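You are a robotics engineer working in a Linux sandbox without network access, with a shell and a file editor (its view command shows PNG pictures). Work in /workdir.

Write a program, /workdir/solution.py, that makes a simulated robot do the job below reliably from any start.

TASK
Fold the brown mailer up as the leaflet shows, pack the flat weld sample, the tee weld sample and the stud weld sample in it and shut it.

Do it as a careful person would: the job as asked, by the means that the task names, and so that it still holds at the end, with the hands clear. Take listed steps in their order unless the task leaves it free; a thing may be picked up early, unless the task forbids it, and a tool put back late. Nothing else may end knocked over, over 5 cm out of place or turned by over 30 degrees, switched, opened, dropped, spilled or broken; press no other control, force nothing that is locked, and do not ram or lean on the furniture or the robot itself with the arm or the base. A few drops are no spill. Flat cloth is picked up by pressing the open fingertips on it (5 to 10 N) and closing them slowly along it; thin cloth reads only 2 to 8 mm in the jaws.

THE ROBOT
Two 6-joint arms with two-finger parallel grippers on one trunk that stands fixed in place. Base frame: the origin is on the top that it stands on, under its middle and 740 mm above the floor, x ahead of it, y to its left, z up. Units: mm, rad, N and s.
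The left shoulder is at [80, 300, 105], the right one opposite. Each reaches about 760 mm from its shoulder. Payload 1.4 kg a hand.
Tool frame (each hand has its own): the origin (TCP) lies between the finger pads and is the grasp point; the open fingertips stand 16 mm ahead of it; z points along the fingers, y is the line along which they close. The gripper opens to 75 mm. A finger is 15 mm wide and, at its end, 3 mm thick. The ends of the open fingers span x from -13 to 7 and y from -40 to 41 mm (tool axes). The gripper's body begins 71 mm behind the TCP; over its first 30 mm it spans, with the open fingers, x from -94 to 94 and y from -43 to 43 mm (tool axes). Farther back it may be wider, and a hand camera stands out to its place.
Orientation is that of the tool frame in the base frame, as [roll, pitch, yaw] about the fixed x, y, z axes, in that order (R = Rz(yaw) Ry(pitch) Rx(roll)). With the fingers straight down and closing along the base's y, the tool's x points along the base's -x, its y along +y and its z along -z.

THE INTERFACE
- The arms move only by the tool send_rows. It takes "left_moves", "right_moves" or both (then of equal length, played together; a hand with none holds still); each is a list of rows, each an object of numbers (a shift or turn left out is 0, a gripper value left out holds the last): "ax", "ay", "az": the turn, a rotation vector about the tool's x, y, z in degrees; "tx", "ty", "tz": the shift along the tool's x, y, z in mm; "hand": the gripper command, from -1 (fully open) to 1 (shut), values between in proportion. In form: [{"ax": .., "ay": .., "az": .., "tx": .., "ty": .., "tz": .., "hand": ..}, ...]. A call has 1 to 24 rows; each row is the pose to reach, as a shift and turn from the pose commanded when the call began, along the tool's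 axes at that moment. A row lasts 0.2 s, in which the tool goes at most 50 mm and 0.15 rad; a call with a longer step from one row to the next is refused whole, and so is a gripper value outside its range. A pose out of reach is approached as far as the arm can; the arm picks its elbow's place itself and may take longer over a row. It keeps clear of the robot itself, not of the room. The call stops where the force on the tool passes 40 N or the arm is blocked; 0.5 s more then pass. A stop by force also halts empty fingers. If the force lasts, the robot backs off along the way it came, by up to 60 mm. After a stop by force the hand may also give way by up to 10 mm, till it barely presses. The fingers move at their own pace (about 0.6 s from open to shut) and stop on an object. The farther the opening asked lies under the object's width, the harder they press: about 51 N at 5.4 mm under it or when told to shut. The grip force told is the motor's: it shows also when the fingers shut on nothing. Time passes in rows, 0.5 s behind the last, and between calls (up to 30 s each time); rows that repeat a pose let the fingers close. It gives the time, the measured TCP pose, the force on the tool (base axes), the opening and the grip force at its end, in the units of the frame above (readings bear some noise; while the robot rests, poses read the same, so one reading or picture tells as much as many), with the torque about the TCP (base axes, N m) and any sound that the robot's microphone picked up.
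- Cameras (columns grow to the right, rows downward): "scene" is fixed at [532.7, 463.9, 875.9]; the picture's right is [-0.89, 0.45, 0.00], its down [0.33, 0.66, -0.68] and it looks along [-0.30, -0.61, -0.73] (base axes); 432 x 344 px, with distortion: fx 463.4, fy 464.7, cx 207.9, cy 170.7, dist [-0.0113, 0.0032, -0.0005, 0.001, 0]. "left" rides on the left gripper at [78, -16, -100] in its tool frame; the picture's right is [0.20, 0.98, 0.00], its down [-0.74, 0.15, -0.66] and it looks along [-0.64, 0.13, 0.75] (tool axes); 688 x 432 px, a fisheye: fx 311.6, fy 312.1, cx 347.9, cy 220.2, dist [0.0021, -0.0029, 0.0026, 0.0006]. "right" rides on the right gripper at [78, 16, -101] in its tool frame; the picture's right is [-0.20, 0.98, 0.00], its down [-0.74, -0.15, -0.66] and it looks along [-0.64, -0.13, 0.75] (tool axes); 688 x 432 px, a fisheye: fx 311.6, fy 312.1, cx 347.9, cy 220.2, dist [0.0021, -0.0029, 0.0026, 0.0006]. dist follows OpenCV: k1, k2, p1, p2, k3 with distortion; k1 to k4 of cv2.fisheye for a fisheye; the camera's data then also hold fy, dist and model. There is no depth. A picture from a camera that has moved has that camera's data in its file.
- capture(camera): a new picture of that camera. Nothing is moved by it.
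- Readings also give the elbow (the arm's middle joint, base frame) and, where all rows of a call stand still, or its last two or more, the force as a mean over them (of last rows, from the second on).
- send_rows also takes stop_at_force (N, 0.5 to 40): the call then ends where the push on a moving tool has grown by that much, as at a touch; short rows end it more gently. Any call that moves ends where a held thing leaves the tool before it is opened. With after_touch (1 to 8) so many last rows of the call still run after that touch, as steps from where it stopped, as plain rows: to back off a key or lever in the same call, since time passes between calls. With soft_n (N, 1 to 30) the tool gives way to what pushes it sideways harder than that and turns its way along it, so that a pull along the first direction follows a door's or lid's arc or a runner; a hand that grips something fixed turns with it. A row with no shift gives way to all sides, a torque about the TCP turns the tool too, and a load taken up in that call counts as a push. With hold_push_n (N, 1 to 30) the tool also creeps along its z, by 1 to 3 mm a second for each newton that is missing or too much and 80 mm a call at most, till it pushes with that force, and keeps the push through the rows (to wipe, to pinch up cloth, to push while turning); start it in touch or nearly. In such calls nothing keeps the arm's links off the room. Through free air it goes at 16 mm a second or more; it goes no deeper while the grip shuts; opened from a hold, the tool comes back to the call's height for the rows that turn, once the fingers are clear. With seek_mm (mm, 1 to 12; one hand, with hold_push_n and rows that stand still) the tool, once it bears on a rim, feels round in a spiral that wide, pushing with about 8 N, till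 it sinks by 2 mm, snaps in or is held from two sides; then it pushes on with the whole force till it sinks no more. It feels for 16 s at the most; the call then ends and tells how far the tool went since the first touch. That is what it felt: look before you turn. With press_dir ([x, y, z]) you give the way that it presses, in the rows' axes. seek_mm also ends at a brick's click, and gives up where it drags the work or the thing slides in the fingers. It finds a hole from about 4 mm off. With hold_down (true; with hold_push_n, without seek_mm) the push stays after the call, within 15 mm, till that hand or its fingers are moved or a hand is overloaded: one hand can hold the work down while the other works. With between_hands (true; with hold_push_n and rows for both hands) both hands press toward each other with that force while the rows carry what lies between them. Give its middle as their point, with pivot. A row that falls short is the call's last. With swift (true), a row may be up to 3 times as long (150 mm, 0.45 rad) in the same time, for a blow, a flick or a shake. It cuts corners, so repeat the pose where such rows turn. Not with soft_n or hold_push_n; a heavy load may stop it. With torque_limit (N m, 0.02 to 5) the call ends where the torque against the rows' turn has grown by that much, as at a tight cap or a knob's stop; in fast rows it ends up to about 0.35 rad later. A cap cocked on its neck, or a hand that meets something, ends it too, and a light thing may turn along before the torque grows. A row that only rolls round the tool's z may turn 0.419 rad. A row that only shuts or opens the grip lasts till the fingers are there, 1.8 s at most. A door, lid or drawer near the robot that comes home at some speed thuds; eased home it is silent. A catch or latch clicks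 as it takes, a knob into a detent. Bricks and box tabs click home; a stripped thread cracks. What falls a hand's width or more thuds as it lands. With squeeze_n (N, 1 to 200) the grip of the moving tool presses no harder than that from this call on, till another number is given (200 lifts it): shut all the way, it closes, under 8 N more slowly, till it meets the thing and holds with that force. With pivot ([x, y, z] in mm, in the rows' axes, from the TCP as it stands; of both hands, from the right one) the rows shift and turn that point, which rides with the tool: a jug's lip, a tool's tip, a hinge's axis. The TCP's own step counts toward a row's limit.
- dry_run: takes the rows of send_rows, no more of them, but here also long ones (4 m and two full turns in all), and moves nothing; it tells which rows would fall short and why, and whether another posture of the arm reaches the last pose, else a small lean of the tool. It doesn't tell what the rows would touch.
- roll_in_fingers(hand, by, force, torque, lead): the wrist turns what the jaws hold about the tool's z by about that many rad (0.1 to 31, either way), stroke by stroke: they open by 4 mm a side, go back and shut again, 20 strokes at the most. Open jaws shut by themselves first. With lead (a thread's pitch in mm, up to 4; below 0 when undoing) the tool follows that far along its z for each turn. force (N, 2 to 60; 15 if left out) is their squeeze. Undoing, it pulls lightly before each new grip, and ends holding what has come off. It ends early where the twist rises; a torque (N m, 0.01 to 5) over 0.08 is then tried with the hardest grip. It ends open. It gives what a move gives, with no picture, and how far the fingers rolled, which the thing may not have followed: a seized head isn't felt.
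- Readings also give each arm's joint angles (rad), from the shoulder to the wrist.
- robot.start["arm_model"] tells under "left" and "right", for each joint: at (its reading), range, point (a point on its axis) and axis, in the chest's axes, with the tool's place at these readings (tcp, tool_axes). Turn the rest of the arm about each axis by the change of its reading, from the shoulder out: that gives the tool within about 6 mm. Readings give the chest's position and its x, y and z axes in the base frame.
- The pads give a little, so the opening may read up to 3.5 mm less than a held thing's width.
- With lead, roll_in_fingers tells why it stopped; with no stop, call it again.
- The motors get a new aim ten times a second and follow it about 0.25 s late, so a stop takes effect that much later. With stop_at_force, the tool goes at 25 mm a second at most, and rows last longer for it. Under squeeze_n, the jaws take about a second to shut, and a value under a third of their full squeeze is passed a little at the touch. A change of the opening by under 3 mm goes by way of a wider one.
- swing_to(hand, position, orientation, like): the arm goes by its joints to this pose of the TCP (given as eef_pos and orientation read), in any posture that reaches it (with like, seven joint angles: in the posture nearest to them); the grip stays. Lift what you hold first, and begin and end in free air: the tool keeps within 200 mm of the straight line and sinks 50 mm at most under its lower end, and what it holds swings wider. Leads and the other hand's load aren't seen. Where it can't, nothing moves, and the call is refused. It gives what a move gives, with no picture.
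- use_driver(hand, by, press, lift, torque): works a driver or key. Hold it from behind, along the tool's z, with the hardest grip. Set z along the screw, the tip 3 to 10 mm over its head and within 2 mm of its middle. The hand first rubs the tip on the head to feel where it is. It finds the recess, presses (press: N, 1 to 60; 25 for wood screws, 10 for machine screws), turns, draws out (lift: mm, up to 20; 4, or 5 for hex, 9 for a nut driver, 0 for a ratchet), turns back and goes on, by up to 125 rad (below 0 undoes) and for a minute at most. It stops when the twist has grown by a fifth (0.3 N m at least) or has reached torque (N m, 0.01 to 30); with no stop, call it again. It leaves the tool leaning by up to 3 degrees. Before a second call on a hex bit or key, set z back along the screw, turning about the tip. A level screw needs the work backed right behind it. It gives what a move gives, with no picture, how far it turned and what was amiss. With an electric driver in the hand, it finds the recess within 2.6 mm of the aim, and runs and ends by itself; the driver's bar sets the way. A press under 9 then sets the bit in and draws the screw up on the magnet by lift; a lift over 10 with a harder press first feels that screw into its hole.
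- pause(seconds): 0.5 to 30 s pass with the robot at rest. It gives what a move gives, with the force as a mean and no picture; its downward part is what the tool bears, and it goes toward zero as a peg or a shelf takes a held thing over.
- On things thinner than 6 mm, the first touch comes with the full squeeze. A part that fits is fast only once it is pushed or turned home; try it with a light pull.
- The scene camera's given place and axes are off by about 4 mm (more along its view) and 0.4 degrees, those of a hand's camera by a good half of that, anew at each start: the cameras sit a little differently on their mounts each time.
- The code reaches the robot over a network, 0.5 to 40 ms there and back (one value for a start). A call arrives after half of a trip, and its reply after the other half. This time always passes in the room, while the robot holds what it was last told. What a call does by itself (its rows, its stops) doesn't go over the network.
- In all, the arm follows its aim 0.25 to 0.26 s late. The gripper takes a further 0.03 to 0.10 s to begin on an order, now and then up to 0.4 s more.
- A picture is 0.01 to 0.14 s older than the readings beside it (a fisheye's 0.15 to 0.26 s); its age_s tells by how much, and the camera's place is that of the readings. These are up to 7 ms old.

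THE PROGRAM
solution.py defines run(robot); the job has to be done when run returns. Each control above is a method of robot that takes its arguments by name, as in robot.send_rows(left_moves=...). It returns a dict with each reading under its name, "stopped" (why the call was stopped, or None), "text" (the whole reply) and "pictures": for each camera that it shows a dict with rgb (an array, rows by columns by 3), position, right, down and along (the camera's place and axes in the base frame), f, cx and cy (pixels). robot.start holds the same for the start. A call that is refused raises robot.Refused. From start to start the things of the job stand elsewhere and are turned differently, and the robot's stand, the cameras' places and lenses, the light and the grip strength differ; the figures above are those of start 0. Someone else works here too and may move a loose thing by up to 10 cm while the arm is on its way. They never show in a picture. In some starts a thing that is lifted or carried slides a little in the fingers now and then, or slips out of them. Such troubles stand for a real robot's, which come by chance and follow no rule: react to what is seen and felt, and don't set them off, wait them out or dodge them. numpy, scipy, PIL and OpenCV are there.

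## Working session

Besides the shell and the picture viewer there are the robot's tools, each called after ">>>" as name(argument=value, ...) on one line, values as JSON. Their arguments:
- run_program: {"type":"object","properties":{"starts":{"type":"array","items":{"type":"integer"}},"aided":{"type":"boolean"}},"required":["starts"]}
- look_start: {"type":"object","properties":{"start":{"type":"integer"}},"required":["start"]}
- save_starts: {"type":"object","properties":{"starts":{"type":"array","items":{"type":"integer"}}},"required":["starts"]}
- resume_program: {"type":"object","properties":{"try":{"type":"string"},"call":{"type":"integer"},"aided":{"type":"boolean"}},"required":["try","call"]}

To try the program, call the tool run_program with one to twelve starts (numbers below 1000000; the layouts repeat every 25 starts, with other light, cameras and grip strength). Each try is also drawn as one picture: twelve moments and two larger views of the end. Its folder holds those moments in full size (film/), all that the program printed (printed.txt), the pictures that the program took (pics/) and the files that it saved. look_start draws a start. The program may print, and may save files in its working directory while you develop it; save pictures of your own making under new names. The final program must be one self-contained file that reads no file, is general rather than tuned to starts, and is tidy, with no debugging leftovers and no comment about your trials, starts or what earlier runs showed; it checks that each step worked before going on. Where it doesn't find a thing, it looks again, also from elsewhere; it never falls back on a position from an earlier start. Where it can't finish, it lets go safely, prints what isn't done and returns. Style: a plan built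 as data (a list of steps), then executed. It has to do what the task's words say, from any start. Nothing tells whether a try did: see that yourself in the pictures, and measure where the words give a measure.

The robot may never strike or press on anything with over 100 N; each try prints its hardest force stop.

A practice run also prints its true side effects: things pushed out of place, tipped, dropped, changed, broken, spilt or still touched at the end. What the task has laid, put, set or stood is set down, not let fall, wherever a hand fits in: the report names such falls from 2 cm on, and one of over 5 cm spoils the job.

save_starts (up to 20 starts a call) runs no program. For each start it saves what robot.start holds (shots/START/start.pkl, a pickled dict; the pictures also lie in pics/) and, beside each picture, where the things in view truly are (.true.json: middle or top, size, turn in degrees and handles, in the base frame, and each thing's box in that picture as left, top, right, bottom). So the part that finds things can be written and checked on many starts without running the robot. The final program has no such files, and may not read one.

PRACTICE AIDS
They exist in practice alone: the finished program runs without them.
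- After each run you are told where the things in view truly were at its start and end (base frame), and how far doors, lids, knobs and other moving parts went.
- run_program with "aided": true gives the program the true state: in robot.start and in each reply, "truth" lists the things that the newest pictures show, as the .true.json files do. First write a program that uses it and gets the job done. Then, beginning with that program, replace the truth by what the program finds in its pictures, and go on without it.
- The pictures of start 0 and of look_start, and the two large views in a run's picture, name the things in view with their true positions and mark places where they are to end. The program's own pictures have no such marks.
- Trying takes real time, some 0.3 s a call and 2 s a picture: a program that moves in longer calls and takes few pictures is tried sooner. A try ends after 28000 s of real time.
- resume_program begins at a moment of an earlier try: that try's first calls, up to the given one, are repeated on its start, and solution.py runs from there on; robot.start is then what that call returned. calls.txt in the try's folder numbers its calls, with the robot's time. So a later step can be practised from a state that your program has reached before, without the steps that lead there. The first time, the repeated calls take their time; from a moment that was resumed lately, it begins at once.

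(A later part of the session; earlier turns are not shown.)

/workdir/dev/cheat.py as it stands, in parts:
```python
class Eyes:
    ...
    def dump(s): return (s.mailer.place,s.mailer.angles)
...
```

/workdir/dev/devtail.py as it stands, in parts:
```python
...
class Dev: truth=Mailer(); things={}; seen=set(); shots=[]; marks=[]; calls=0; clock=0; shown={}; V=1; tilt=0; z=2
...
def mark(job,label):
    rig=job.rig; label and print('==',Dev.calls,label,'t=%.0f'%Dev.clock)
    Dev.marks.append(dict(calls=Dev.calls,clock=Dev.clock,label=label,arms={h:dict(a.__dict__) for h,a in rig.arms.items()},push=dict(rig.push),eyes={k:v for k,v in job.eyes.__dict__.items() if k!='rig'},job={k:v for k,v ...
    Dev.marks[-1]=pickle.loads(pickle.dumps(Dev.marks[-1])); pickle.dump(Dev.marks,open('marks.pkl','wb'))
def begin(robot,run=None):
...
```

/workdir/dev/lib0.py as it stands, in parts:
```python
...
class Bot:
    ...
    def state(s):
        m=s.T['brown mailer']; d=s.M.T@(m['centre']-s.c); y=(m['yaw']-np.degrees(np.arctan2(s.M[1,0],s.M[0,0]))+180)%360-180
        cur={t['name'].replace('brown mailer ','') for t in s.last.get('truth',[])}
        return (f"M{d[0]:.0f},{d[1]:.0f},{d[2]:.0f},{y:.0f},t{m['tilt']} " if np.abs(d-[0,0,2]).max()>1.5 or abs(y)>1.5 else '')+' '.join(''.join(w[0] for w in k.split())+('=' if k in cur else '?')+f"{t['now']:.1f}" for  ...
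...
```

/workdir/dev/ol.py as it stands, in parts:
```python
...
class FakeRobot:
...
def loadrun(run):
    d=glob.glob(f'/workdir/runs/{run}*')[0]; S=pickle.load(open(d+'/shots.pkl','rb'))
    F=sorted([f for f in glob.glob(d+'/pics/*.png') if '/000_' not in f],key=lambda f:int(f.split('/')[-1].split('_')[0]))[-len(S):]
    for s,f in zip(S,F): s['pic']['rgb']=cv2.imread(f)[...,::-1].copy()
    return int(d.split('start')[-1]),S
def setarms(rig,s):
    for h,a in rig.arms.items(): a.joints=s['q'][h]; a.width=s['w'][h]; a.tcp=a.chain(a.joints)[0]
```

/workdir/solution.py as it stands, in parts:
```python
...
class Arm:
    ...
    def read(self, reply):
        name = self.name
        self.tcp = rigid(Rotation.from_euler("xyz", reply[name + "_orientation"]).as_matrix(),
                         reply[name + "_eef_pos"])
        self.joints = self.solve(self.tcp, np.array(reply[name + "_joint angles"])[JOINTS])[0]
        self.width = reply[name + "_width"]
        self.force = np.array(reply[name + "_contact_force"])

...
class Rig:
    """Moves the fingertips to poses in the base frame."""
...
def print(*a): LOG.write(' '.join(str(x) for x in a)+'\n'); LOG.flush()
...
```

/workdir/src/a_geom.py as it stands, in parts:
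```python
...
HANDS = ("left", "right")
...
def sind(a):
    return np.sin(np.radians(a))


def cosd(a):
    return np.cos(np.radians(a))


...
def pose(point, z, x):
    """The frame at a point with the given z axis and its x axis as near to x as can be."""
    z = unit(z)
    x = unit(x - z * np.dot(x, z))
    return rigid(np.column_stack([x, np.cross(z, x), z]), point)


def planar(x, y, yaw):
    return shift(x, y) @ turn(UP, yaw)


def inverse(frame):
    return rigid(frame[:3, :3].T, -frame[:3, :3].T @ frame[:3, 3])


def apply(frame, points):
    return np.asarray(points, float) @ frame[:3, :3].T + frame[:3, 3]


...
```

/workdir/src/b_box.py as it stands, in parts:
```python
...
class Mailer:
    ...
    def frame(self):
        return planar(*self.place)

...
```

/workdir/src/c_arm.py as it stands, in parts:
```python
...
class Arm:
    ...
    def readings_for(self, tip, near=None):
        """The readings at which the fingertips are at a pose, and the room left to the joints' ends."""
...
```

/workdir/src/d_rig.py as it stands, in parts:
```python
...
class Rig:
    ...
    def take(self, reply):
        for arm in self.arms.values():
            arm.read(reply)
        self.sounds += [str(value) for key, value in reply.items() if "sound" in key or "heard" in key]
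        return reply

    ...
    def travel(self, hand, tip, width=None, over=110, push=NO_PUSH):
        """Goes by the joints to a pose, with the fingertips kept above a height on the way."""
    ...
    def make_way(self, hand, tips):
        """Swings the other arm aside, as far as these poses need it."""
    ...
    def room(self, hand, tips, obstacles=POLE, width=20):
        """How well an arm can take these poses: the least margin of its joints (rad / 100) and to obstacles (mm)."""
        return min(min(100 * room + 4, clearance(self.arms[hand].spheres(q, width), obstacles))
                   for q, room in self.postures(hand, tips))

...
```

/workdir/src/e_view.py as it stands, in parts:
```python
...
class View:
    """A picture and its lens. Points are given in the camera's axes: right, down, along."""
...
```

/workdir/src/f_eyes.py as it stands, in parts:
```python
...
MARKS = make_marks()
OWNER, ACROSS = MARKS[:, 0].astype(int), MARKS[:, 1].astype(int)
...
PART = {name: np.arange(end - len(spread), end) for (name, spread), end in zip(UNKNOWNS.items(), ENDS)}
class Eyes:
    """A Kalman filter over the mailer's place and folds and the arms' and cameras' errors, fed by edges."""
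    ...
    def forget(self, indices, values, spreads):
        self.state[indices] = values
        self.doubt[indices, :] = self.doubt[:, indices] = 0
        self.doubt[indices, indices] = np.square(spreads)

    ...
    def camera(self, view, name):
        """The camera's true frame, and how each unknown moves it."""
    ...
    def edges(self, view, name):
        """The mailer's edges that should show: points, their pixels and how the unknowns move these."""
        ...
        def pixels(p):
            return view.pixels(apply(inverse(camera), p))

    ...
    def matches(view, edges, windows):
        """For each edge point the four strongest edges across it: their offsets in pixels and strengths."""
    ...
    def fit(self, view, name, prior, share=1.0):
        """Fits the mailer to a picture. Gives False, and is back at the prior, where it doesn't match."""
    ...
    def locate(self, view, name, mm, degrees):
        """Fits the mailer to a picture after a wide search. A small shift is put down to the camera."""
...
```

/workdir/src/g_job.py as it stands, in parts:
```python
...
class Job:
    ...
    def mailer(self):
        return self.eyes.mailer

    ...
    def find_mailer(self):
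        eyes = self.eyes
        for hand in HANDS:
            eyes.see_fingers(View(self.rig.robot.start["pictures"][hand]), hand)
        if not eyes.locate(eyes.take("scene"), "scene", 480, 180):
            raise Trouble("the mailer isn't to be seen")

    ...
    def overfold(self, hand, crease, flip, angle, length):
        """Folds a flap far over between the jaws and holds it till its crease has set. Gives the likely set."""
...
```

>>> run_program(starts=[3,7], aided=true)

```text
start 3: the program ran to its end; ended at 189 s after 119 calls; force stops 0; side effects: none; picture: runs/027_start3/film.png
truly, at the start (base frame, mm): brown mailer middle [223.0, -50.0, 2.0], turned 75.0 degrees; flat weld sample middle [326.0, 233.0, 9.0], turned 83.0 degrees; brown mailer inside top [219.0, -49.0, 3.0], turned 75.0 degrees; tee weld sample middle [134.0, 122.0, 9.0], turned -169.0 degrees; stud weld sample middle [-3.0, 135.0, 11.0], turned 159.0 degrees; brown mailer left front ear middle [274.0, -174.0, 2.0], turned to -0.0 degrees (shut 90.0, open 0.0); brown mailer right inner wall middle [271.0, 130.0, 2.0], turned to -0.0 degrees (shut 90.0, open 0.0); brown mailer right wall top middle [262.0, 98.0, 2.0], turned to -0.0 degrees (shut 90.0, open 0.0); brown mailer left inner wall middle [176.0, -229.0, 2.0], turned to -0.0 degrees (shut 90.0, open 0.0); brown mailer left wall top middle [184.0, -198.0, 2.0], turned to -0.0 degrees (shut 90.0, open 0.0); brown mailer left outer wall middle [193.0, -165.0, 2.0], turned to -0.0 degrees (shut 90.0, open 0.0); brown mailer front wall middle [302.0, -71.0, 2.0], turned to 0.0 degrees (shut 90.0, open 0.0); brown mailer right front ear middle [328.0, 34.0, 2.0], turned to -0.0 degrees (shut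 90.0, open 0.0); brown mailer right outer wall middle [253.0, 65.0, 2.0], turned to -0.0 degrees (shut 90.0, open 0.0); brown mailer right back ear middle [173.0, 75.0, 2.0], turned to 0.0 degrees (shut 90.0, open 0.0); brown mailer left back ear middle [118.0, -133.0, 2.0], turned to 0.0 degrees (shut 90.0, open 0.0)
truly, at the end (base frame, mm): brown mailer middle [341.0, -9.0, 2.0], turned 106.0 degrees; flat weld sample middle [296.0, 372.0, 9.0], turned 0.0 degrees; brown mailer inside top [337.0, -10.0, 3.0], turned 106.0 degrees; tee weld sample middle [282.0, 301.0, 9.0], turned -91.0 degrees; stud weld sample middle [-3.0, 135.0, 11.0], turned 159.0 degrees; brown mailer right front ear middle [367.0, 110.0, 31.0], turned to -14.9 degrees (shut 90.0, open 0.0); brown mailer front wall middle [391.0, 5.0, 32.0], turned to 89.1 degrees (shut 90.0, open 0.0); brown mailer right outer wall middle [308.0, 106.0, 2.0], turned to 0.5 degrees (shut 90.0, open 0.0); brown mailer right wall top middle [299.0, 138.0, 2.0], turned to 0.1 degrees (shut 90.0, open 0.0); brown mailer right inner wall middle [290.0, 170.0, 2.0], turned to -0.1 degrees (shut 90.0, open 0.0); brown mailer right back ear middle [234.0, 73.0, 2.0], turned to 0.5 degrees (shut 90.0, open 0.0); brown mailer back wall middle [261.0, -31.0, 2.0], turned to 0.0 degrees (shut 90.0, open 0.0); brown mailer left front ear middle [425.0, -96.0, 31.0], turned to -14.9 degrees (shut 90.0, open 0.0); brown mailer left outer wall middle [373.0, -123.0, 2.0], turned to 0.3 degrees (shut 90.0, open 0.0); brown mailer left inner wall middle [391.0, -188.0, 2.0], turned to 0.1 degrees (shut 90.0, open 0.0); brown mailer left back ear middle [292.0, -134.0, 2.0], turned to 1.3 degrees (shut 90.0, open 0.0)
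truly, parts that move: brown mailer left front ear turns from 90 (shut) to 0 (open) degrees: -0 at the start, -30.7 to -0 on the way, -14.9 at the end; brown mailer right inner wall turns from 90 (shut) to 0 (open) degrees: -0 at the start, -0.2 to -0 on the way, -0.1 at the end; brown mailer right wall top turns from 90 (shut) to 0 (open) degrees: -0 at the start, -0.2 to 0.1 on the way, 0.1 at the end; brown mailer left inner wall turns from 90 (shut) to 0 (open) degrees: -0 at the start, -0 to 0.1 on the way, 0.1 at the end; brown mailer left wall top turns from 90 (shut) to 0 (open) degrees: -0 at the start, -0.1 to 0.2 on the way, 0.2 at the end; brown mailer left outer wall turns from 90 (shut) to 0 (open) degrees: -0 at the start, -0 to 1.5 on the way, 0.3 at the end; brown mailer front wall turns from 90 (shut) to 0 (open) degrees: 0 at the start, 0 to 149.2 on the way, 89.1 at the end; brown mailer right front ear turns from 90 (shut) to 0 (open) degrees: -0 at the start, -30.7 to -0 on the way, -14.9 at the end

start 7: the program ran to its end; ended at 137 s after 72 calls; force stops 0; side effects: none; picture: runs/027_start7/film.png
truly, at the start (base frame, mm): brown mailer middle [179.0, 184.0, 2.0], turned 84.0 degrees; flat weld sample middle [72.0, 652.0, 9.0], turned 50.0 degrees; brown mailer inside top [175.0, 185.0, 3.0], turned 84.0 degrees; tee weld sample middle [169.0, 505.0, 9.0], turned -8.0 degrees; stud weld sample middle [65.0, 526.0, 11.0], turned 175.0 degrees; brown mailer right front ear middle [271.0, 282.0, 2.0], turned to -0.0 degrees (shut 90.0, open 0.0); brown mailer front wall middle [260.0, 175.0, 2.0], turned to 0.0 degrees (shut 90.0, open 0.0); brown mailer right outer wall middle [192.0, 303.0, 2.0], turned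 to -0.0 degrees (shut 90.0, open 0.0); brown mailer right wall top middle [195.0, 336.0, 2.0], turned to -0.0 degrees (shut 90.0, open 0.0); brown mailer right inner wall middle [199.0, 369.0, 2.0], turned to -0.0 degrees (shut 90.0, open 0.0); brown mailer left front ear middle [247.0, 69.0, 2.0], turned to -0.0 degrees (shut 90.0, open 0.0); brown mailer right back ear middle [110.0, 300.0, 2.0], turned to 0.0 degrees (shut 90.0, open 0.0); brown mailer back wall middle [97.0, 193.0, 2.0], turned to -0.0 degrees (shut 90.0, open 0.0); brown mailer left outer wall middle [166.0, 66.0, 2.0], turned to -0.0 degrees (shut 90.0, open 0.0); brown mailer left wall top middle [162.0, 32.0, 2.0], turned to -0.0 degrees (shut 90.0, open 0.0); brown mailer right lid wing middle [28.0, 301.0, 2.0], turned to 0.0 degrees (shut 90.0, open 0.0)
truly, at the end (base frame, mm): brown mailer middle [339.0, 2.0, 2.0], turned 108.0 degrees; flat weld sample middle [72.0, 652.0, 9.0], turned 50.0 degrees; brown mailer inside top [336.0, 1.0, 3.0], turned 108.0 degrees; tee weld sample middle [169.0, 505.0, 9.0], turned -8.0 degrees; brown mailer right front ear middle [364.0, 123.0, 29.0], turned to 0.1 degrees (shut 90.0, open 0.0); brown mailer front wall middle [398.0, 21.0, 30.0], turned to 69.6 degrees (shut 90.0, open 0.0); brown mailer right outer wall middle [302.0, 115.0, 2.0], turned to 0.6 degrees (shut 90.0, open 0.0); brown mailer right wall top middle [291.0, 147.0, 2.0], turned to 0.4 degrees (shut 90.0, open 0.0); brown mailer right inner wall middle [281.0, 178.0, 3.0], turned to 0.2 degrees (shut 90.0, open 0.0); brown mailer right back ear middle [229.0, 78.0, 2.0], turned to 1.4 degrees (shut 90.0, open 0.0); brown mailer back wall middle [261.0, -24.0, 2.0], turned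 to 0.2 degrees (shut 90.0, open 0.0); brown mailer left front ear middle [432.0, -81.0, 29.0], turned to 0.0 degrees (shut 90.0, open 0.0); brown mailer left outer wall middle [377.0, -111.0, 2.0], turned to -0.2 degrees (shut 90.0, open 0.0); brown mailer left inner wall middle [398.0, -174.0, 1.0], turned to -0.1 degrees (shut 90.0, open 0.0); brown mailer left back ear middle [297.0, -126.0, 2.0], turned to 0.3 degrees (shut 90.0, open 0.0); brown mailer left wall top middle [388.0, -143.0, 1.0], turned to -0.1 degrees (shut 90.0, open 0.0)
truly, parts that move: brown mailer right front ear turns from 90 (shut) to 0 (open) degrees: -0 at the start, -0 to 0.1 on the way, 0.1 at the end; brown mailer front wall turns from 90 (shut) to 0 (open) degrees: 0 at the start, 0 to 118.2 on the way, 69.6 at the end; brown mailer right outer wall turns from 90 (shut) to 0 (open) degrees: -0 at the start, -0 to 1.8 on the way, 0.6 at the end; brown mailer right wall top turns from 90 (shut) to 0 (open) degrees: -0 at the start, -0.1 to 0.4 on the way, 0.4 at the end; brown mailer right inner wall turns from 90 (shut) to 0 (open) degrees: -0 at the start, -0.1 to 0.2 on the way, 0.2 at the end; brown mailer left front ear turns from 90 (shut) to 0 (open) degrees: -0 at the start, -0 to -0 on the way, 0 at the end; brown mailer right back ear turns from 90 (shut) to 0 (open) degrees: 0 at the start, 0 to 1.7 on the way, 1.4 at the end; brown mailer back wall turns from 90 (shut) to 0 (open) degrees: -0 at the start, -0.3 to 2.2 on the way, 0.2 at the end
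```

```bash
cd /workdir; for d in $(ls -d runs/* | tail -2); do echo $d; stat -c %y $d/log.txt $d/calls.txt $d/film; cut -c1-150 $d/log.txt; tail -5 $d/printed.txt; done
```

```text
runs/027_start3
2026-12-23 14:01:17.739415318 +0000
1970-01-01 00:00:00.000000000 +0000
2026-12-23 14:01:29.635415753 +0000
1 wait M223,-50,75
== 2 ('find_mailer',) t=1
5 look r  369/409 d 1,-1,0  
8 look r  370/409 d 1,-1,0  
11 look r  314/337 d 4,-1,0  
14 look r  348/388 d 4,-1,0  
== 14 ('survey', 'right') t=18
19 look l  326/377 d 3,0,0  
22 look l  349/399 d 2,1,0  
25 look l  302/358 d -3,4,1  
== 25 ('survey', 'left') t=34
[-1.3  0.5  0.9  3.3  3.5  0.5] [0.3 0.3 0.3 0.3 0.3 0.5] [-2.  -0.9 -2.9 -0.1 -0.   0. ]
[1.4 0.1 0.7 0.  0.6 1. ] [0.4 0.3 0.3 0.3 0.2 0.5] [ 2.2 -0.5  1.9 -0.1  0.1 -0. ]
29 look l FAILED 24/120 d -3,4,1  
38 look l FAILED 13/42 d -3,4,1  
43 look l  45/63 d -4,5,1  
== 43 ('carry', 'left', 'flat') t=58
48 look l  169/211 d -5,5,1  
58 look l  59/73 d -7,6,1  
63 look l  92/105 d -7,6,1  
== 63 ('carry', 'left', 'tee') t=80
64 r 31,-70,90 e 2,1,0 F -6,4,-2 w75.0   
65 r 31,-70,68 e -3,2,4 F -1,2,2 w75.0   
67 look r  250/269 d -6,5,2  
68 r 31,-71,10 e 0,0,3 F 2,0,1 w75.0   
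69 r 31,-71,10 e -1,0,-1 F 5,-1,1 w75.0   
70 r 31,-71,1 e 3,-2,0 F 3,1,23 w74.8   
71 r 31,-67,1 e 3,-2,-1 F -1,2,22 w64.8 M227,-51,75  
72 r 30,-61,12 e 3,-2,-1 F -1,-5,23 w63.8 front=20  
73 r 30,-54,22 e 4,0,-4 F 0,-2,22 w45.4 M225,-50,75 front=12  
74 r 30,-61,27 e 3,-5,1 F 3,-1,22 w73.6   
75 r 30,-65,42 e 1,1,-4 F -1,0,-3 w75.0 M221,-49,75  
76 r 30,-73,58 e 4,-4,-3 F -5,2,-2 w75.0   
78 look r  214/232 d -8,5,2  
79 r 31,-68,10 e 0,1,0 F 0,2,2 w75.0   
80 r 31,-68,1 e 2,0,-1 F 1,3,27 w74.7   
81 r 31,-66,1 e 2,0,-1 F 0,1,26 w68.0 M223,-50,75  
82 r 31,-61,12 e 1,1,-2 F 1,-3,26 w66.2 front=33  
83 r 30,-55,22 e 4,-3,-1 F -1,-4,22 w56.1 M220,-49,75 front=56  
84 r 31,-61,27 e 3,-5,0 F 2,0,22 w73.6 front=27  
85 r 30,-67,42 e 0,1,-4 F 1,-1,-3 w75.0 M214,-48,76  
86 r 30,-76,58 e 3,-4,-1 F -6,2,-2 w75.0   
88 look r  209/229 d -7,5,1  
89 r 31,-76,8 e -2,1,-1 F -4,3,2 w61.0   
90 r 30,-47,44 e 0,-27,-17 F 3,-2,1 w24.8 M210,-47,76 t2z4 front=42  STOP stopped in row 8 (right hand): the held thing left the tool; the commanded p
91 r 30,-76,28 e 0,0,0 F -3,1,0 w49.8 M207,-46,76 front=28  
92 r 30,-76,76 e 7,-4,-5 F 1,-1,-2 w49.8   
93 r 30,-77,66 e 1,0,2 F 0,-1,3 w74.8   
95 look r  217/237 d -7,5,2  
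96 r 31,-77,9 e 2,2,3 F 0,0,3 w57.8   
97 r 34,-41,44 e -1,-2,0 F -3,0,0 w2.8 M208,-51,77 front=88  
98 r 32,-2,22 e 0,-4,10 F -3,1,10 w3.2 M211,-51,80 t4z5 front=145 back=4 fe+=-14 fe-=-14  
99 wait t2z3 front=149 back=2 fe+=-31 fe-=-31
100 r 37,-34,44 e -3,-6,2 F -4,1,2 w2.6 M214,-55,77 t1z4 front=92 back=0 fe+=-15 fe-=-15  
101 r 37,-35,44 e -1,-1,1 F -6,2,-1 w50.2 front=89  
102 r 37,-35,76 e 1,-2,-4 F 0,-2,-3 w50.2   
103 r 37,-63,90 e 2,-2,-1 F -7,3,-2 w75.0   
105 look r FAILED 164/219 d -13,14,1 front:85/89 front ear+:-0/-15 front ear-:-0/-15 
106 r 37,-63,140 e 4,-2,-6 F 1,0,-3 w75.0   
108 look r  164/198 d -7,6,2 front ear+:-0/-15 front ear-:-0/-15 
== 108 ('raise_flap', ['front'], (25, -25)) t=172
109 r -236,-174,140 e -2,2,-2 F 1,-4,3 w75.0   
110 l 368,27,100 e 1,-5,-5 F -1,-1,-2 w29.5   
111 l 66,-41,100 e -1,-1,2 F 5,5,-3 w59.5   
112 l 65,-41,86 e 3,2,2 F -3,-2,2 w59.5   
114 look l  248/300 d -7,6,2 front ear+:-0/-15 front ear-:-0/-15 
115 l 66,-41,43 e 3,1,2 F -1,1,1 w59.5   
116 l 65,-39,43 e 2,0,2 F 5,4,0 w2.5   
117 l 73,-41,43 e 2,0,1 F 7,4,-2 w2.5 M341,-9,106  
118 l 73,-41,43 e 1,0,1 F 8,4,-1 w50.4   
119 l 73,-41,90 e -2,-2,-4 F 1,1,-1 w50.4   
== 119 ('drag', (330, 0, 108)) t=189
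runs/027_start7
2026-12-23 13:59:49.903412108 +0000
1970-01-01 00:00:00.000000000 +0000
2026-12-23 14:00:00.367412490 +0000
1 wait M179,184,84
== 2 ('find_mailer',) t=1
7 look r  389/432 d -3,3,0  
10 look r  335/370 d -3,2,0  
13 look r  279/292 d -2,2,0  
17 look r  271/312 d -3,2,0  
== 17 ('survey', 'right') t=24
21 look l  215/233 d -2,1,0  
24 look l  379/420 d -3,2,0  
27 look l  265/287 d -3,2,0  
== 27 ('survey', 'left') t=45
[ 0.4 -0.3  1.   0.4 -1.2 -2.4] [0.5 0.3 0.3 0.3 0.3 0.6] [ 1.5 -2.4 -1.2 -0.1  0.1 -0. ]
[ 0.3  0.4  1.   1.   0.8 -1.2] [0.3 0.3 0.4 0.3 0.2 0.4] [-1.9 -0.  -1.  -0.1 -0.  -0.1]
28 l 26,-76,90 e -1,1,0 F 1,3,-3 w75.0   
29 l 26,-76,68 e 1,4,1 F 0,1,1 w75.0   
31 look l  317/342 d -3,2,0  
32 l 26,-77,10 e 1,1,1 F 0,1,2 w75.0   
33 l 26,-77,1 e -4,0,-1 F -3,6,24 w74.5   
34 l 26,-73,1 e -4,-1,-1 F -1,1,25 w66.4 M183,184,84  
35 l 26,-67,12 e -4,0,-3 F 2,-5,21 w65.2 front=22  
36 l 27,-61,22 e -5,1,-6 F -2,-4,13 w46.5 M179,184,83 front=12  
37 l 27,-67,27 e -4,-2,-2 F -3,-3,16 w73.6   
38 l 26,-75,42 e -3,1,-2 F 4,-1,-2 w75.0 M172,185,84  
39 l 26,-83,58 e -1,-5,-1 F 1,3,-2 w75.0   
41 look l  269/287 d -3,1,-1  
42 l 25,-74,10 e 3,3,3 F 1,0,2 w75.0 M174,186,83 front=7  
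43 l 27,-71,10 e 1,0,0 F 0,2,3 w75.0 M176,185,82 t3z4  
44 l 30,-71,1 e -2,0,-2 F -3,4,25 w74.5 front=9  
45 l 29,-69,1 e -2,-1,-2 F 0,1,25 w71.7   
46 l 29,-66,13 e -2,2,-3 F 2,-5,25 w69.7 front=32  
47 l 30,-65,23 e -3,-2,-3 F 1,-3,20 w56.3 M168,185,80 front=52  
48 l 31,-69,27 e -4,-3,-2 F 1,-2,19 w73.6 front=25  
49 l 32,-76,42 e -6,0,-3 F 4,-1,-3 w75.0 M161,185,80  
50 l 32,-85,58 e -2,-8,-2 F 1,2,-3 w75.0   
52 look l  262/279 d -3,1,0  
53 l 26,-82,7 e 0,0,0 F 0,0,1 w63.0   
54 l 27,-49,44 e -1,-1,-2 F -1,-3,2 w2.8 M159,185,79 t2z4 front=86 back=2  
   [('left hand out of reach, approached as far as the arm can', "row 7 (row 7: the arm would meet the robot's body; short by 5.0 mm and 0.07 rad)")]
55 l 29,-18,22 e -4,-14,14 F 0,1,4 w2.8 M152,184,78 front=118  STOP row 7 (row 7: the arm would meet the robot's body; short by 5.0 mm and 0.07 rad)
   [('left hand out of reach, approached as far as the arm can', "row 1 (row 1: the arm would meet the robot's body; short by 4.0 mm and 0.087 rad)")]
57 l 28,-55,44 e -4,24,-8 F 0,0,2 w2.8   STOP row 1 (row 1: the arm would meet the robot's body; short by 4.0 mm and 0.087 rad)
58 l 23,-51,36 e 1,-2,0 F 1,-1,1 w50.1 M135,189,80 front=75 back=0  
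59 l 23,-52,76 e -4,-4,0 F 1,-1,-2 w50.1 front=70  
60 l 27,-103,90 e 1,-7,2 F 1,2,-2 w75.0   
62 look l  180/210 d -2,2,-1 front:87/70 
== 62 ('raise_flap', ['front'], (25, -25)) t=124
63 l 27,-103,100 e 1,-3,1 F 1,1,-3 w75.0   
64 l 61,-50,100 e 0,-3,1 F -2,1,0 w59.9   
65 l 61,-50,86 e 3,2,2 F -3,-1,3 w59.9   
67 look l  121/142 d -2,2,-1 front:87/70 
68 l 61,-50,43 e 2,1,2 F 2,0,2 w59.9   
69 l 58,-57,43 e 5,7,3 F -2,0,13 w2.5 M129,191,81 front=89  
70 l 62,-41,43 e 1,-5,6 F 8,3,-2 w2.5 M341,1,108 t2z5  
71 l 61,-42,43 e 1,-4,5 F -2,-2,3 w49.8 M339,2,108 front=70  
72 l 61,-42,90 e -3,-6,3 F 3,2,-2 w49.8   
== 72 ('drag', (330, 0, 108)) t=137
```

```bash
cd /workdir
dev/mk2 <<'E'
def run(robot):
    job=begin(robot); Dev.V=0; rig=job.rig; job.find_mailer(); rng=np.random.default_rng(1); m=Dev.truth
    v=View(robot.start['pictures']['left'])
    for h in HANDS:
        arm=rig.arms[h]; C=inverse(arm.tip())@View(robot.start['pictures'][h]).given; L=[]
        P=apply(m.frame(),np.c_[MARKS[:,2:4],np.zeros(len(MARKS))][ACROSS<0])
        while len(L)<20:
            a=rng.uniform(0,360); t=rng.uniform(0,50); r=rng.uniform(0,360)
            tip=pose((rng.uniform(150,430),rng.uniform(-380,380),rng.uniform(70,150)),np.array([cosd(a)*sind(t),sind(a)*sind(t),-cosd(t)]),np.array([cosd(r),sind(r),0]))
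            cam=tip@C; u=v.pixels(apply(inverse(cam),P)); n=((abs(u[:,0]-348)<290)&(u[:,1]>10)&(u[:,1]<220)&(np.linalg.norm(P-cam[:3,3],axis=1)<400)).sum()
            if n>130 and rig.room(h,[tip],width=75)>18: L.append((arm.readings_for(tip)[0],tip))
        q=arm.joints
        rig.make_way(h,[t for _,t in L])
        while L:
            q,tip=L.pop(int(np.argmin([abs(x[0]-q).max() for x in L])))
            rig.travel(h,tip,75,over=70); job.eyes.take(h)
        mark(job,h)
E
dev/fake2 3; dev/fake2 7;  dev/fake2 13
```

```text
63 left t=44 pics=21 {'gap': 58, 'pole': 30, 'table': 78, 'short': 0}
124 right t=89 pics=41 {'gap': 103, 'pole': 26, 'table': 85, 'short': 0}
62 left t=43 pics=21 {'gap': 194, 'pole': 62, 'table': 91, 'short': 0}
125 right t=91 pics=41 {'gap': -17, 'pole': 20, 'table': -293, 'short': 0}
64 left t=42 pics=21 {'gap': 102, 'pole': 52, 'table': 78, 'short': 0}
126 right t=88 pics=41 {'gap': 100, 'pole': 70, 'table': 84, 'short': 0}
```

>>> run_program(starts=[3,13], aided=true)

```text
start 3: the program ran to its end; ended at 119 s after 124 calls; force stops 0; side effects: none; picture: runs/028_start3/film.png
truly, at the start (base frame, mm): brown mailer middle [223.0, -50.0, 2.0], turned 75.0 degrees; flat weld sample middle [326.0, 233.0, 9.0], turned 83.0 degrees; brown mailer inside top [219.0, -49.0, 3.0], turned 75.0 degrees; tee weld sample middle [134.0, 122.0, 9.0], turned -169.0 degrees; stud weld sample middle [-3.0, 135.0, 11.0], turned 159.0 degrees; brown mailer left front ear middle [274.0, -174.0, 2.0], turned to -0.0 degrees (shut 90.0, open 0.0); brown mailer right inner wall middle [271.0, 130.0, 2.0], turned to -0.0 degrees (shut 90.0, open 0.0); brown mailer right wall top middle [262.0, 98.0, 2.0], turned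 to -0.0 degrees (shut 90.0, open 0.0); brown mailer left inner wall middle [176.0, -229.0, 2.0], turned to -0.0 degrees (shut 90.0, open 0.0); brown mailer left wall top middle [184.0, -198.0, 2.0], turned to -0.0 degrees (shut 90.0, open 0.0); brown mailer left outer wall middle [193.0, -165.0, 2.0], turned to -0.0 degrees (shut 90.0, open 0.0); brown mailer front wall middle [302.0, -71.0, 2.0], turned to 0.0 degrees (shut 90.0, open 0.0); brown mailer right front ear middle [328.0, 34.0, 2.0], turned to -0.0 degrees (shut 90.0, open 0.0); brown mailer right outer wall middle [253.0, 65.0, 2.0], turned to -0.0 degrees (shut 90.0, open 0.0); brown mailer right back ear middle [173.0, 75.0, 2.0], turned to 0.0 degrees (shut 90.0, open 0.0); brown mailer left back ear middle [118.0, -133.0, 2.0], turned to 0.0 degrees (shut 90.0, open 0.0)
truly, at the end (base frame, mm): brown mailer middle [223.0, -50.0, 2.0], turned 75.0 degrees; flat weld sample middle [326.0, 233.0, 9.0], turned 83.0 degrees; brown mailer inside top [219.0, -49.0, 3.0], turned 75.0 degrees; tee weld sample middle [134.0, 122.0, 9.0], turned -169.0 degrees; stud weld sample middle [-3.0, 135.0, 11.0], turned 159.0 degrees; brown mailer front wall middle [302.0, -71.0, 2.0], turned to 0.0 degrees (shut 90.0, open 0.0); brown mailer right front ear middle [328.0, 34.0, 2.0], turned to -0.0 degrees (shut 90.0, open 0.0); brown mailer back wall middle [144.0, -29.0, 2.0], turned to -0.0 degrees (shut 90.0, open 0.0); brown mailer left front ear middle [274.0, -174.0, 2.0], turned to -0.0 degrees (shut 90.0, open 0.0); brown mailer right outer wall middle [253.0, 65.0, 2.0], turned to -0.0 degrees (shut 90.0, open 0.0); brown mailer left outer wall middle [193.0, -165.0, 2.0], turned to -0.0 degrees (shut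 90.0, open 0.0); brown mailer right wall top middle [262.0, 98.0, 2.0], turned to -0.0 degrees (shut 90.0, open 0.0); brown mailer right back ear middle [173.0, 75.0, 2.0], turned to 0.0 degrees (shut 90.0, open 0.0); brown mailer left back ear middle [118.0, -133.0, 2.0], turned to 0.0 degrees (shut 90.0, open 0.0); brown mailer left wall top middle [184.0, -198.0, 2.0], turned to -0.0 degrees (shut 90.0, open 0.0); brown mailer right inner wall middle [271.0, 130.0, 2.0], turned to -0.0 degrees (shut 90.0, open 0.0)
truly, parts that move: brown mailer left front ear turns from 90 (shut) to 0 (open) degrees: -0 at the start, -0 to -0 on the way, -0 at the end; brown mailer right inner wall turns from 90 (shut) to 0 (open) degrees: -0 at the start, -0 to -0 on the way, -0 at the end; brown mailer right wall top turns from 90 (shut) to 0 (open) degrees: -0 at the start, -0 to -0 on the way, -0 at the end; brown mailer left inner wall turns from 90 (shut) to 0 (open) degrees: -0 at the start, -0 to -0 on the way, -0 at the end; brown mailer left wall top turns from 90 (shut) to 0 (open) degrees: -0 at the start, -0 to -0 on the way, -0 at the end; brown mailer left outer wall turns from 90 (shut) to 0 (open) degrees: -0 at the start, -0 to -0 on the way, -0 at the end; brown mailer front wall turns from 90 (shut) to 0 (open) degrees: 0 at the start, 0 to 0 on the way, 0 at the end; brown mailer right front ear turns from 90 (shut) to 0 (open) degrees: -0 at the start, -0 to -0 on the way, -0 at the end

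start 13: the program crashed; ended at 77 s after 79 calls; force stops 0; side effects: none; picture: runs/028_start13/film.png
truly, at the start (base frame, mm): brown mailer middle [207.0, -97.0, 2.0], turned 103.0 degrees; flat weld sample middle [263.0, 112.0, 9.0], turned -64.0 degrees; brown mailer inside top [204.0, -98.0, 3.0], turned 103.0 degrees; tee weld sample middle [363.0, 48.0, 9.0], turned -6.0 degrees; stud weld sample middle [103.0, 72.0, 11.0], turned -91.0 degrees; brown mailer left front ear middle [310.0, -183.0, 2.0], turned to -0.0 degrees (shut 90.0, open 0.0); brown mailer left inner wall middle [249.0, -278.0, 2.0], turned to -0.0 degrees (shut 90.0, open 0.0); brown mailer left wall top middle [242.0, -246.0, 2.0], turned to -0.0 degrees (shut 90.0, open 0.0); brown mailer left outer wall middle [234.0, -213.0, 2.0], turned to -0.0 degrees (shut 90.0, open 0.0); brown mailer front wall middle [287.0, -78.0, 2.0], turned to -0.0 degrees (shut 90.0, open 0.0); brown mailer left back ear middle [153.0, -220.0, 2.0], turned to 0.0 degrees (shut 90.0, open 0.0); brown mailer right front ear middle [262.0, 26.0, 2.0], turned to -0.0 degrees (shut 90.0, open 0.0); brown mailer right inner wall middle [166.0, 84.0, 2.0], turned to -0.0 degrees (shut 90.0, open 0.0); brown mailer back wall middle [127.0, -115.0, 2.0], turned to 0.0 degrees (shut 90.0, open 0.0); brown mailer right wall top middle [173.0, 52.0, 2.0], turned to -0.0 degrees (shut 90.0, open 0.0); brown mailer left lid wing middle [71.0, -230.0, 2.0], turned to 0.0 degrees (shut 90.0, open 0.0)
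truly, at the end (base frame, mm): brown mailer middle [207.0, -97.0, 2.0], turned 103.0 degrees; flat weld sample middle [263.0, 112.0, 9.0], turned -64.0 degrees; brown mailer inside top [204.0, -98.0, 3.0], turned 103.0 degrees; tee weld sample middle [363.0, 48.0, 9.0], turned -6.0 degrees; stud weld sample middle [103.0, 72.0, 11.0], turned -91.0 degrees; brown mailer left inner wall middle [249.0, -278.0, 2.0], turned to -0.0 degrees (shut 90.0, open 0.0); brown mailer left wall top middle [242.0, -246.0, 2.0], turned to -0.0 degrees (shut 90.0, open 0.0); brown mailer left back ear middle [153.0, -220.0, 2.0], turned to 0.0 degrees (shut 90.0, open 0.0); brown mailer left outer wall middle [234.0, -213.0, 2.0], turned to -0.0 degrees (shut 90.0, open 0.0); brown mailer left lid wing middle [71.0, -230.0, 2.0], turned to 0.0 degrees (shut 90.0, open 0.0); brown mailer left front ear middle [310.0, -183.0, 2.0], turned to -0.0 degrees (shut 90.0, open 0.0); brown mailer back wall middle [127.0, -115.0, 2.0], turned to 0.0 degrees (shut 90.0, open 0.0); brown mailer lid middle [49.0, -133.0, 2.0], turned to -0.0 degrees (shut 90.0, open 0.0); brown mailer front wall middle [287.0, -78.0, 2.0], turned to -0.0 degrees (shut 90.0, open 0.0); brown mailer tuck flap middle [-26.0, -150.0, 2.0], turned to -0.0 degrees (shut 90.0, open 0.0); brown mailer right inner wall middle [166.0, 84.0, 2.0], turned to -0.0 degrees (shut 90.0, open 0.0)
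truly, parts that move: brown mailer left front ear turns from 90 (shut) to 0 (open) degrees: -0 at the start, -0 to -0 on the way, -0 at the end; brown mailer left inner wall turns from 90 (shut) to 0 (open) degrees: -0 at the start, -0 to -0 on the way, -0 at the end; brown mailer left wall top turns from 90 (shut) to 0 (open) degrees: -0 at the start, -0 to -0 on the way, -0 at the end; brown mailer left outer wall turns from 90 (shut) to 0 (open) degrees: -0 at the start, -0 to -0 on the way, -0 at the end; brown mailer front wall turns from 90 (shut) to 0 (open) degrees: -0 at the start, -0 to -0 on the way, -0 at the end; brown mailer left back ear turns from 90 (shut) to 0 (open) degrees: 0 at the start, 0 to 0 on the way, 0 at the end; brown mailer right front ear turns from 90 (shut) to 0 (open) degrees: -0 at the start, -0 to -0 on the way, -0 at the end; brown mailer right inner wall turns from 90 (shut) to 0 (open) degrees: -0 at the start, -0 to -0 on the way, -0 at the end
Traceback (most recent call last):
  File "solution.py", line 1161, in run
    rig.travel(h,tip,75,over=70); job.eyes.take(h)
    ~~~~~~~~~~^^^^^^^^^^^^^^^^^^
  File "solution.py", line 423, in travel
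    raise Trouble("the %s hand was stopped on its way: %s" % (hand, stop))
<run_path>.Trouble: the right hand was stopped on its way: row 5 (row 5: the arm would meet the robot's body; short by 9.0 mm and 0.07 rad)
```

```bash
cd /workdir; sed -i 's/rig.travel(h,tip,75,over=70); job.eyes.take(h)/rig.travel(h,tip,75,over=70); job.eyes.take(h); h=="right" and print("#",q,arm.joints,I(tip[:3,3]))/' solution.py; dev/fake2 7 | tail -14; python3 -c "
exec(open('/workdir/dev/ol.py').read()); print(Rig(FakeRobot(3)).arms['left'].range)"
```

```text
# [ 1.2  0.3  1.3  1.2  1.8 -0.7] [ 1.2  0.3  1.3  1.2  1.8 -0.7] 251,40,149
# [ 1.   0.2  1.8  0.9  1.2 -1. ] [ 1.   0.2  1.8  0.9  1.2 -1. ] 222,32,79
# [ 1.2  0.4  1.4  1.1  1.2 -1.3] [ 1.2  0.4  1.4  1.1  1.2 -1.3] 205,93,77
# [ 1.3  0.3  1.6  0.9  1.3 -1.4] [ 1.3  0.3  1.6  0.9  1.3 -1.4] 197,119,87
# [ 1.2  0.2  1.7  0.8  1.2 -1.5] [ 1.2  0.2  1.7  0.8  1.2 -1.5] 187,114,131
# [ 0.9  0.1  1.8  1.2  0.9 -1.5] [ 0.9  0.1  1.8  1.2  0.9 -1.5] 173,-28,79
# [ 1.  -0.3  2.2  0.5  1.2 -1.7] [ 1.  -0.3  2.2  0.5  1.2 -1.7] 234,31,145
# [ 1.3  0.6  0.9  1.2  1.5 -1.5] [ 1.3  0.6  0.9  1.2  1.5 -1.5] 230,195,138
# [1.5 1.  0.5 1.3 2.1 0.2] [1.5 1.  0.5 1.3 2.1 0.2] 179,202,95
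# [1.1 0.3 1.4 1.4 1.5 1. ] [1.1 0.3 1.4 1.4 1.5 1. ] 186,39,131
# [1.  0.5 1.1 1.2 1.3 1.1] [1.  0.5 1.1 1.2 1.3 1.1] 218,139,136
# [1.1 0.2 1.6 1.  1.6 1.5] [1.1 0.2 1.6 1.  1.6 1.5] 187,76,124
# [1.2 0.2 1.6 1.1 1.5 1.6] [1.2 0.2 1.6 1.1 1.5 1.6] 156,79,132
125 right t=91 pics=41 {'gap': -17, 'pole': 20, 'table': -293, 'short': 0}
[[-2.6  3. ]
 [-1.5  2.1]
 [ 0.   3.1]
 [-1.5  1.5]
 [ 0.   3.1]
 [-2.1  2.1]]
```

```bash
cd /workdir; cat > /tmp/t4.py <<'E'
exec(open('/workdir/dev/ol.py').read())
# free camera pose per picture against the true blank
out={}
for run in('028_start3','028_start13'):
    st,S=loadrun(run); r=FakeRobot(st); L=[]
    for s in S[1:]:
        rig=Rig(r); e=Eyes(rig); h=s['cam']; setarms(rig,s); v=View(s['pic'])
        e.forget(PART['place'],s['truth'][0],[.01,.01,.01]); e.forget(PART['angles'],0,.01)
        ok=e.locate(v,h,90,15); 
        if not ok: ok=e.fit(v,h,e.state.copy())
        ed=e.edges(v,h); 
        if ok:
            e.forget(PART['shake'],e.state[PART['shake']],[10,10,10,3,3,3]); ok=e.fit(v,h,e.state.copy(),.1)
        ed=e.edges(v,h); o,g=e.matches(v,ed,1.5*ed.noise+.6); w=(g.max(1)>0)/(2*ed.noise)**2; J=ed.moves[:,PART['shake']]
        cam=e.camera(v,h)[0]; cam=planar(*s['truth'][0])@inverse(e.mailer.frame())@cam
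        L.append(dict(h=h,q=s['q'][h],ok=ok,cam=cam,given=v.given,H=J.T*w@J,n=(w>0).sum(),N=len(w),place=s['truth'][0]))
    print(run,[(int(x['ok']),int(x['n']),x['N']) for x in L]); out[st]=L
pickle.dump(out,open('/tmp/free.pkl','wb'))
E
python3 /tmp/t4.py
```

```text
028_start3 [(1, 284, 306), (1, 275, 290), (1, 233, 253), (1, 316, 336), (1, 255, 271), (1, 220, 233), (1, 248, 268), (1, 333, 359), (1, 375, 400), (1, 361, 382), (1, 348, 370), (1, 274, 294), (1, 281, 310), (1, 338, 374), (1, 266, 282), (1, 240, 264), (1, 172, 189), (1, 297, 334), (1, 328, 361), (1, 313, 331), (1, 222, 234), (1, 351, 382), (1, 340, 367), (1, 295, 316), (1, 303, 318), (1, 233, 249), (1, 246, 263), (1, 239, 245), (1, 231, 251), (1, 227, 245), (1, 237, 252), (1, 332, 346), (1, 261, 278), (1, 252, 269), (1, 212, 232), (1, 266, 277), (1, 241, 257), (1, 349, 381), (1, 350, 377), (1, 370, 388)]
028_start13 [(1, 203, 218), (1, 269, 284), (1, 251, 264), (1, 232, 244), (1, 244, 260), (1, 296, 314), (1, 339, 358), (1, 211, 220), (1, 279, 290), (1, 307, 318), (1, 258, 268), (1, 344, 362), (1, 309, 327), (1, 321, 340), (1, 280, 292), (1, 281, 292), (1, 301, 312), (1, 290, 308), (1, 379, 404), (1, 367, 404), (1, 220, 237), (1, 325, 368), (1, 228, 241), (1, 286, 297)]
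```

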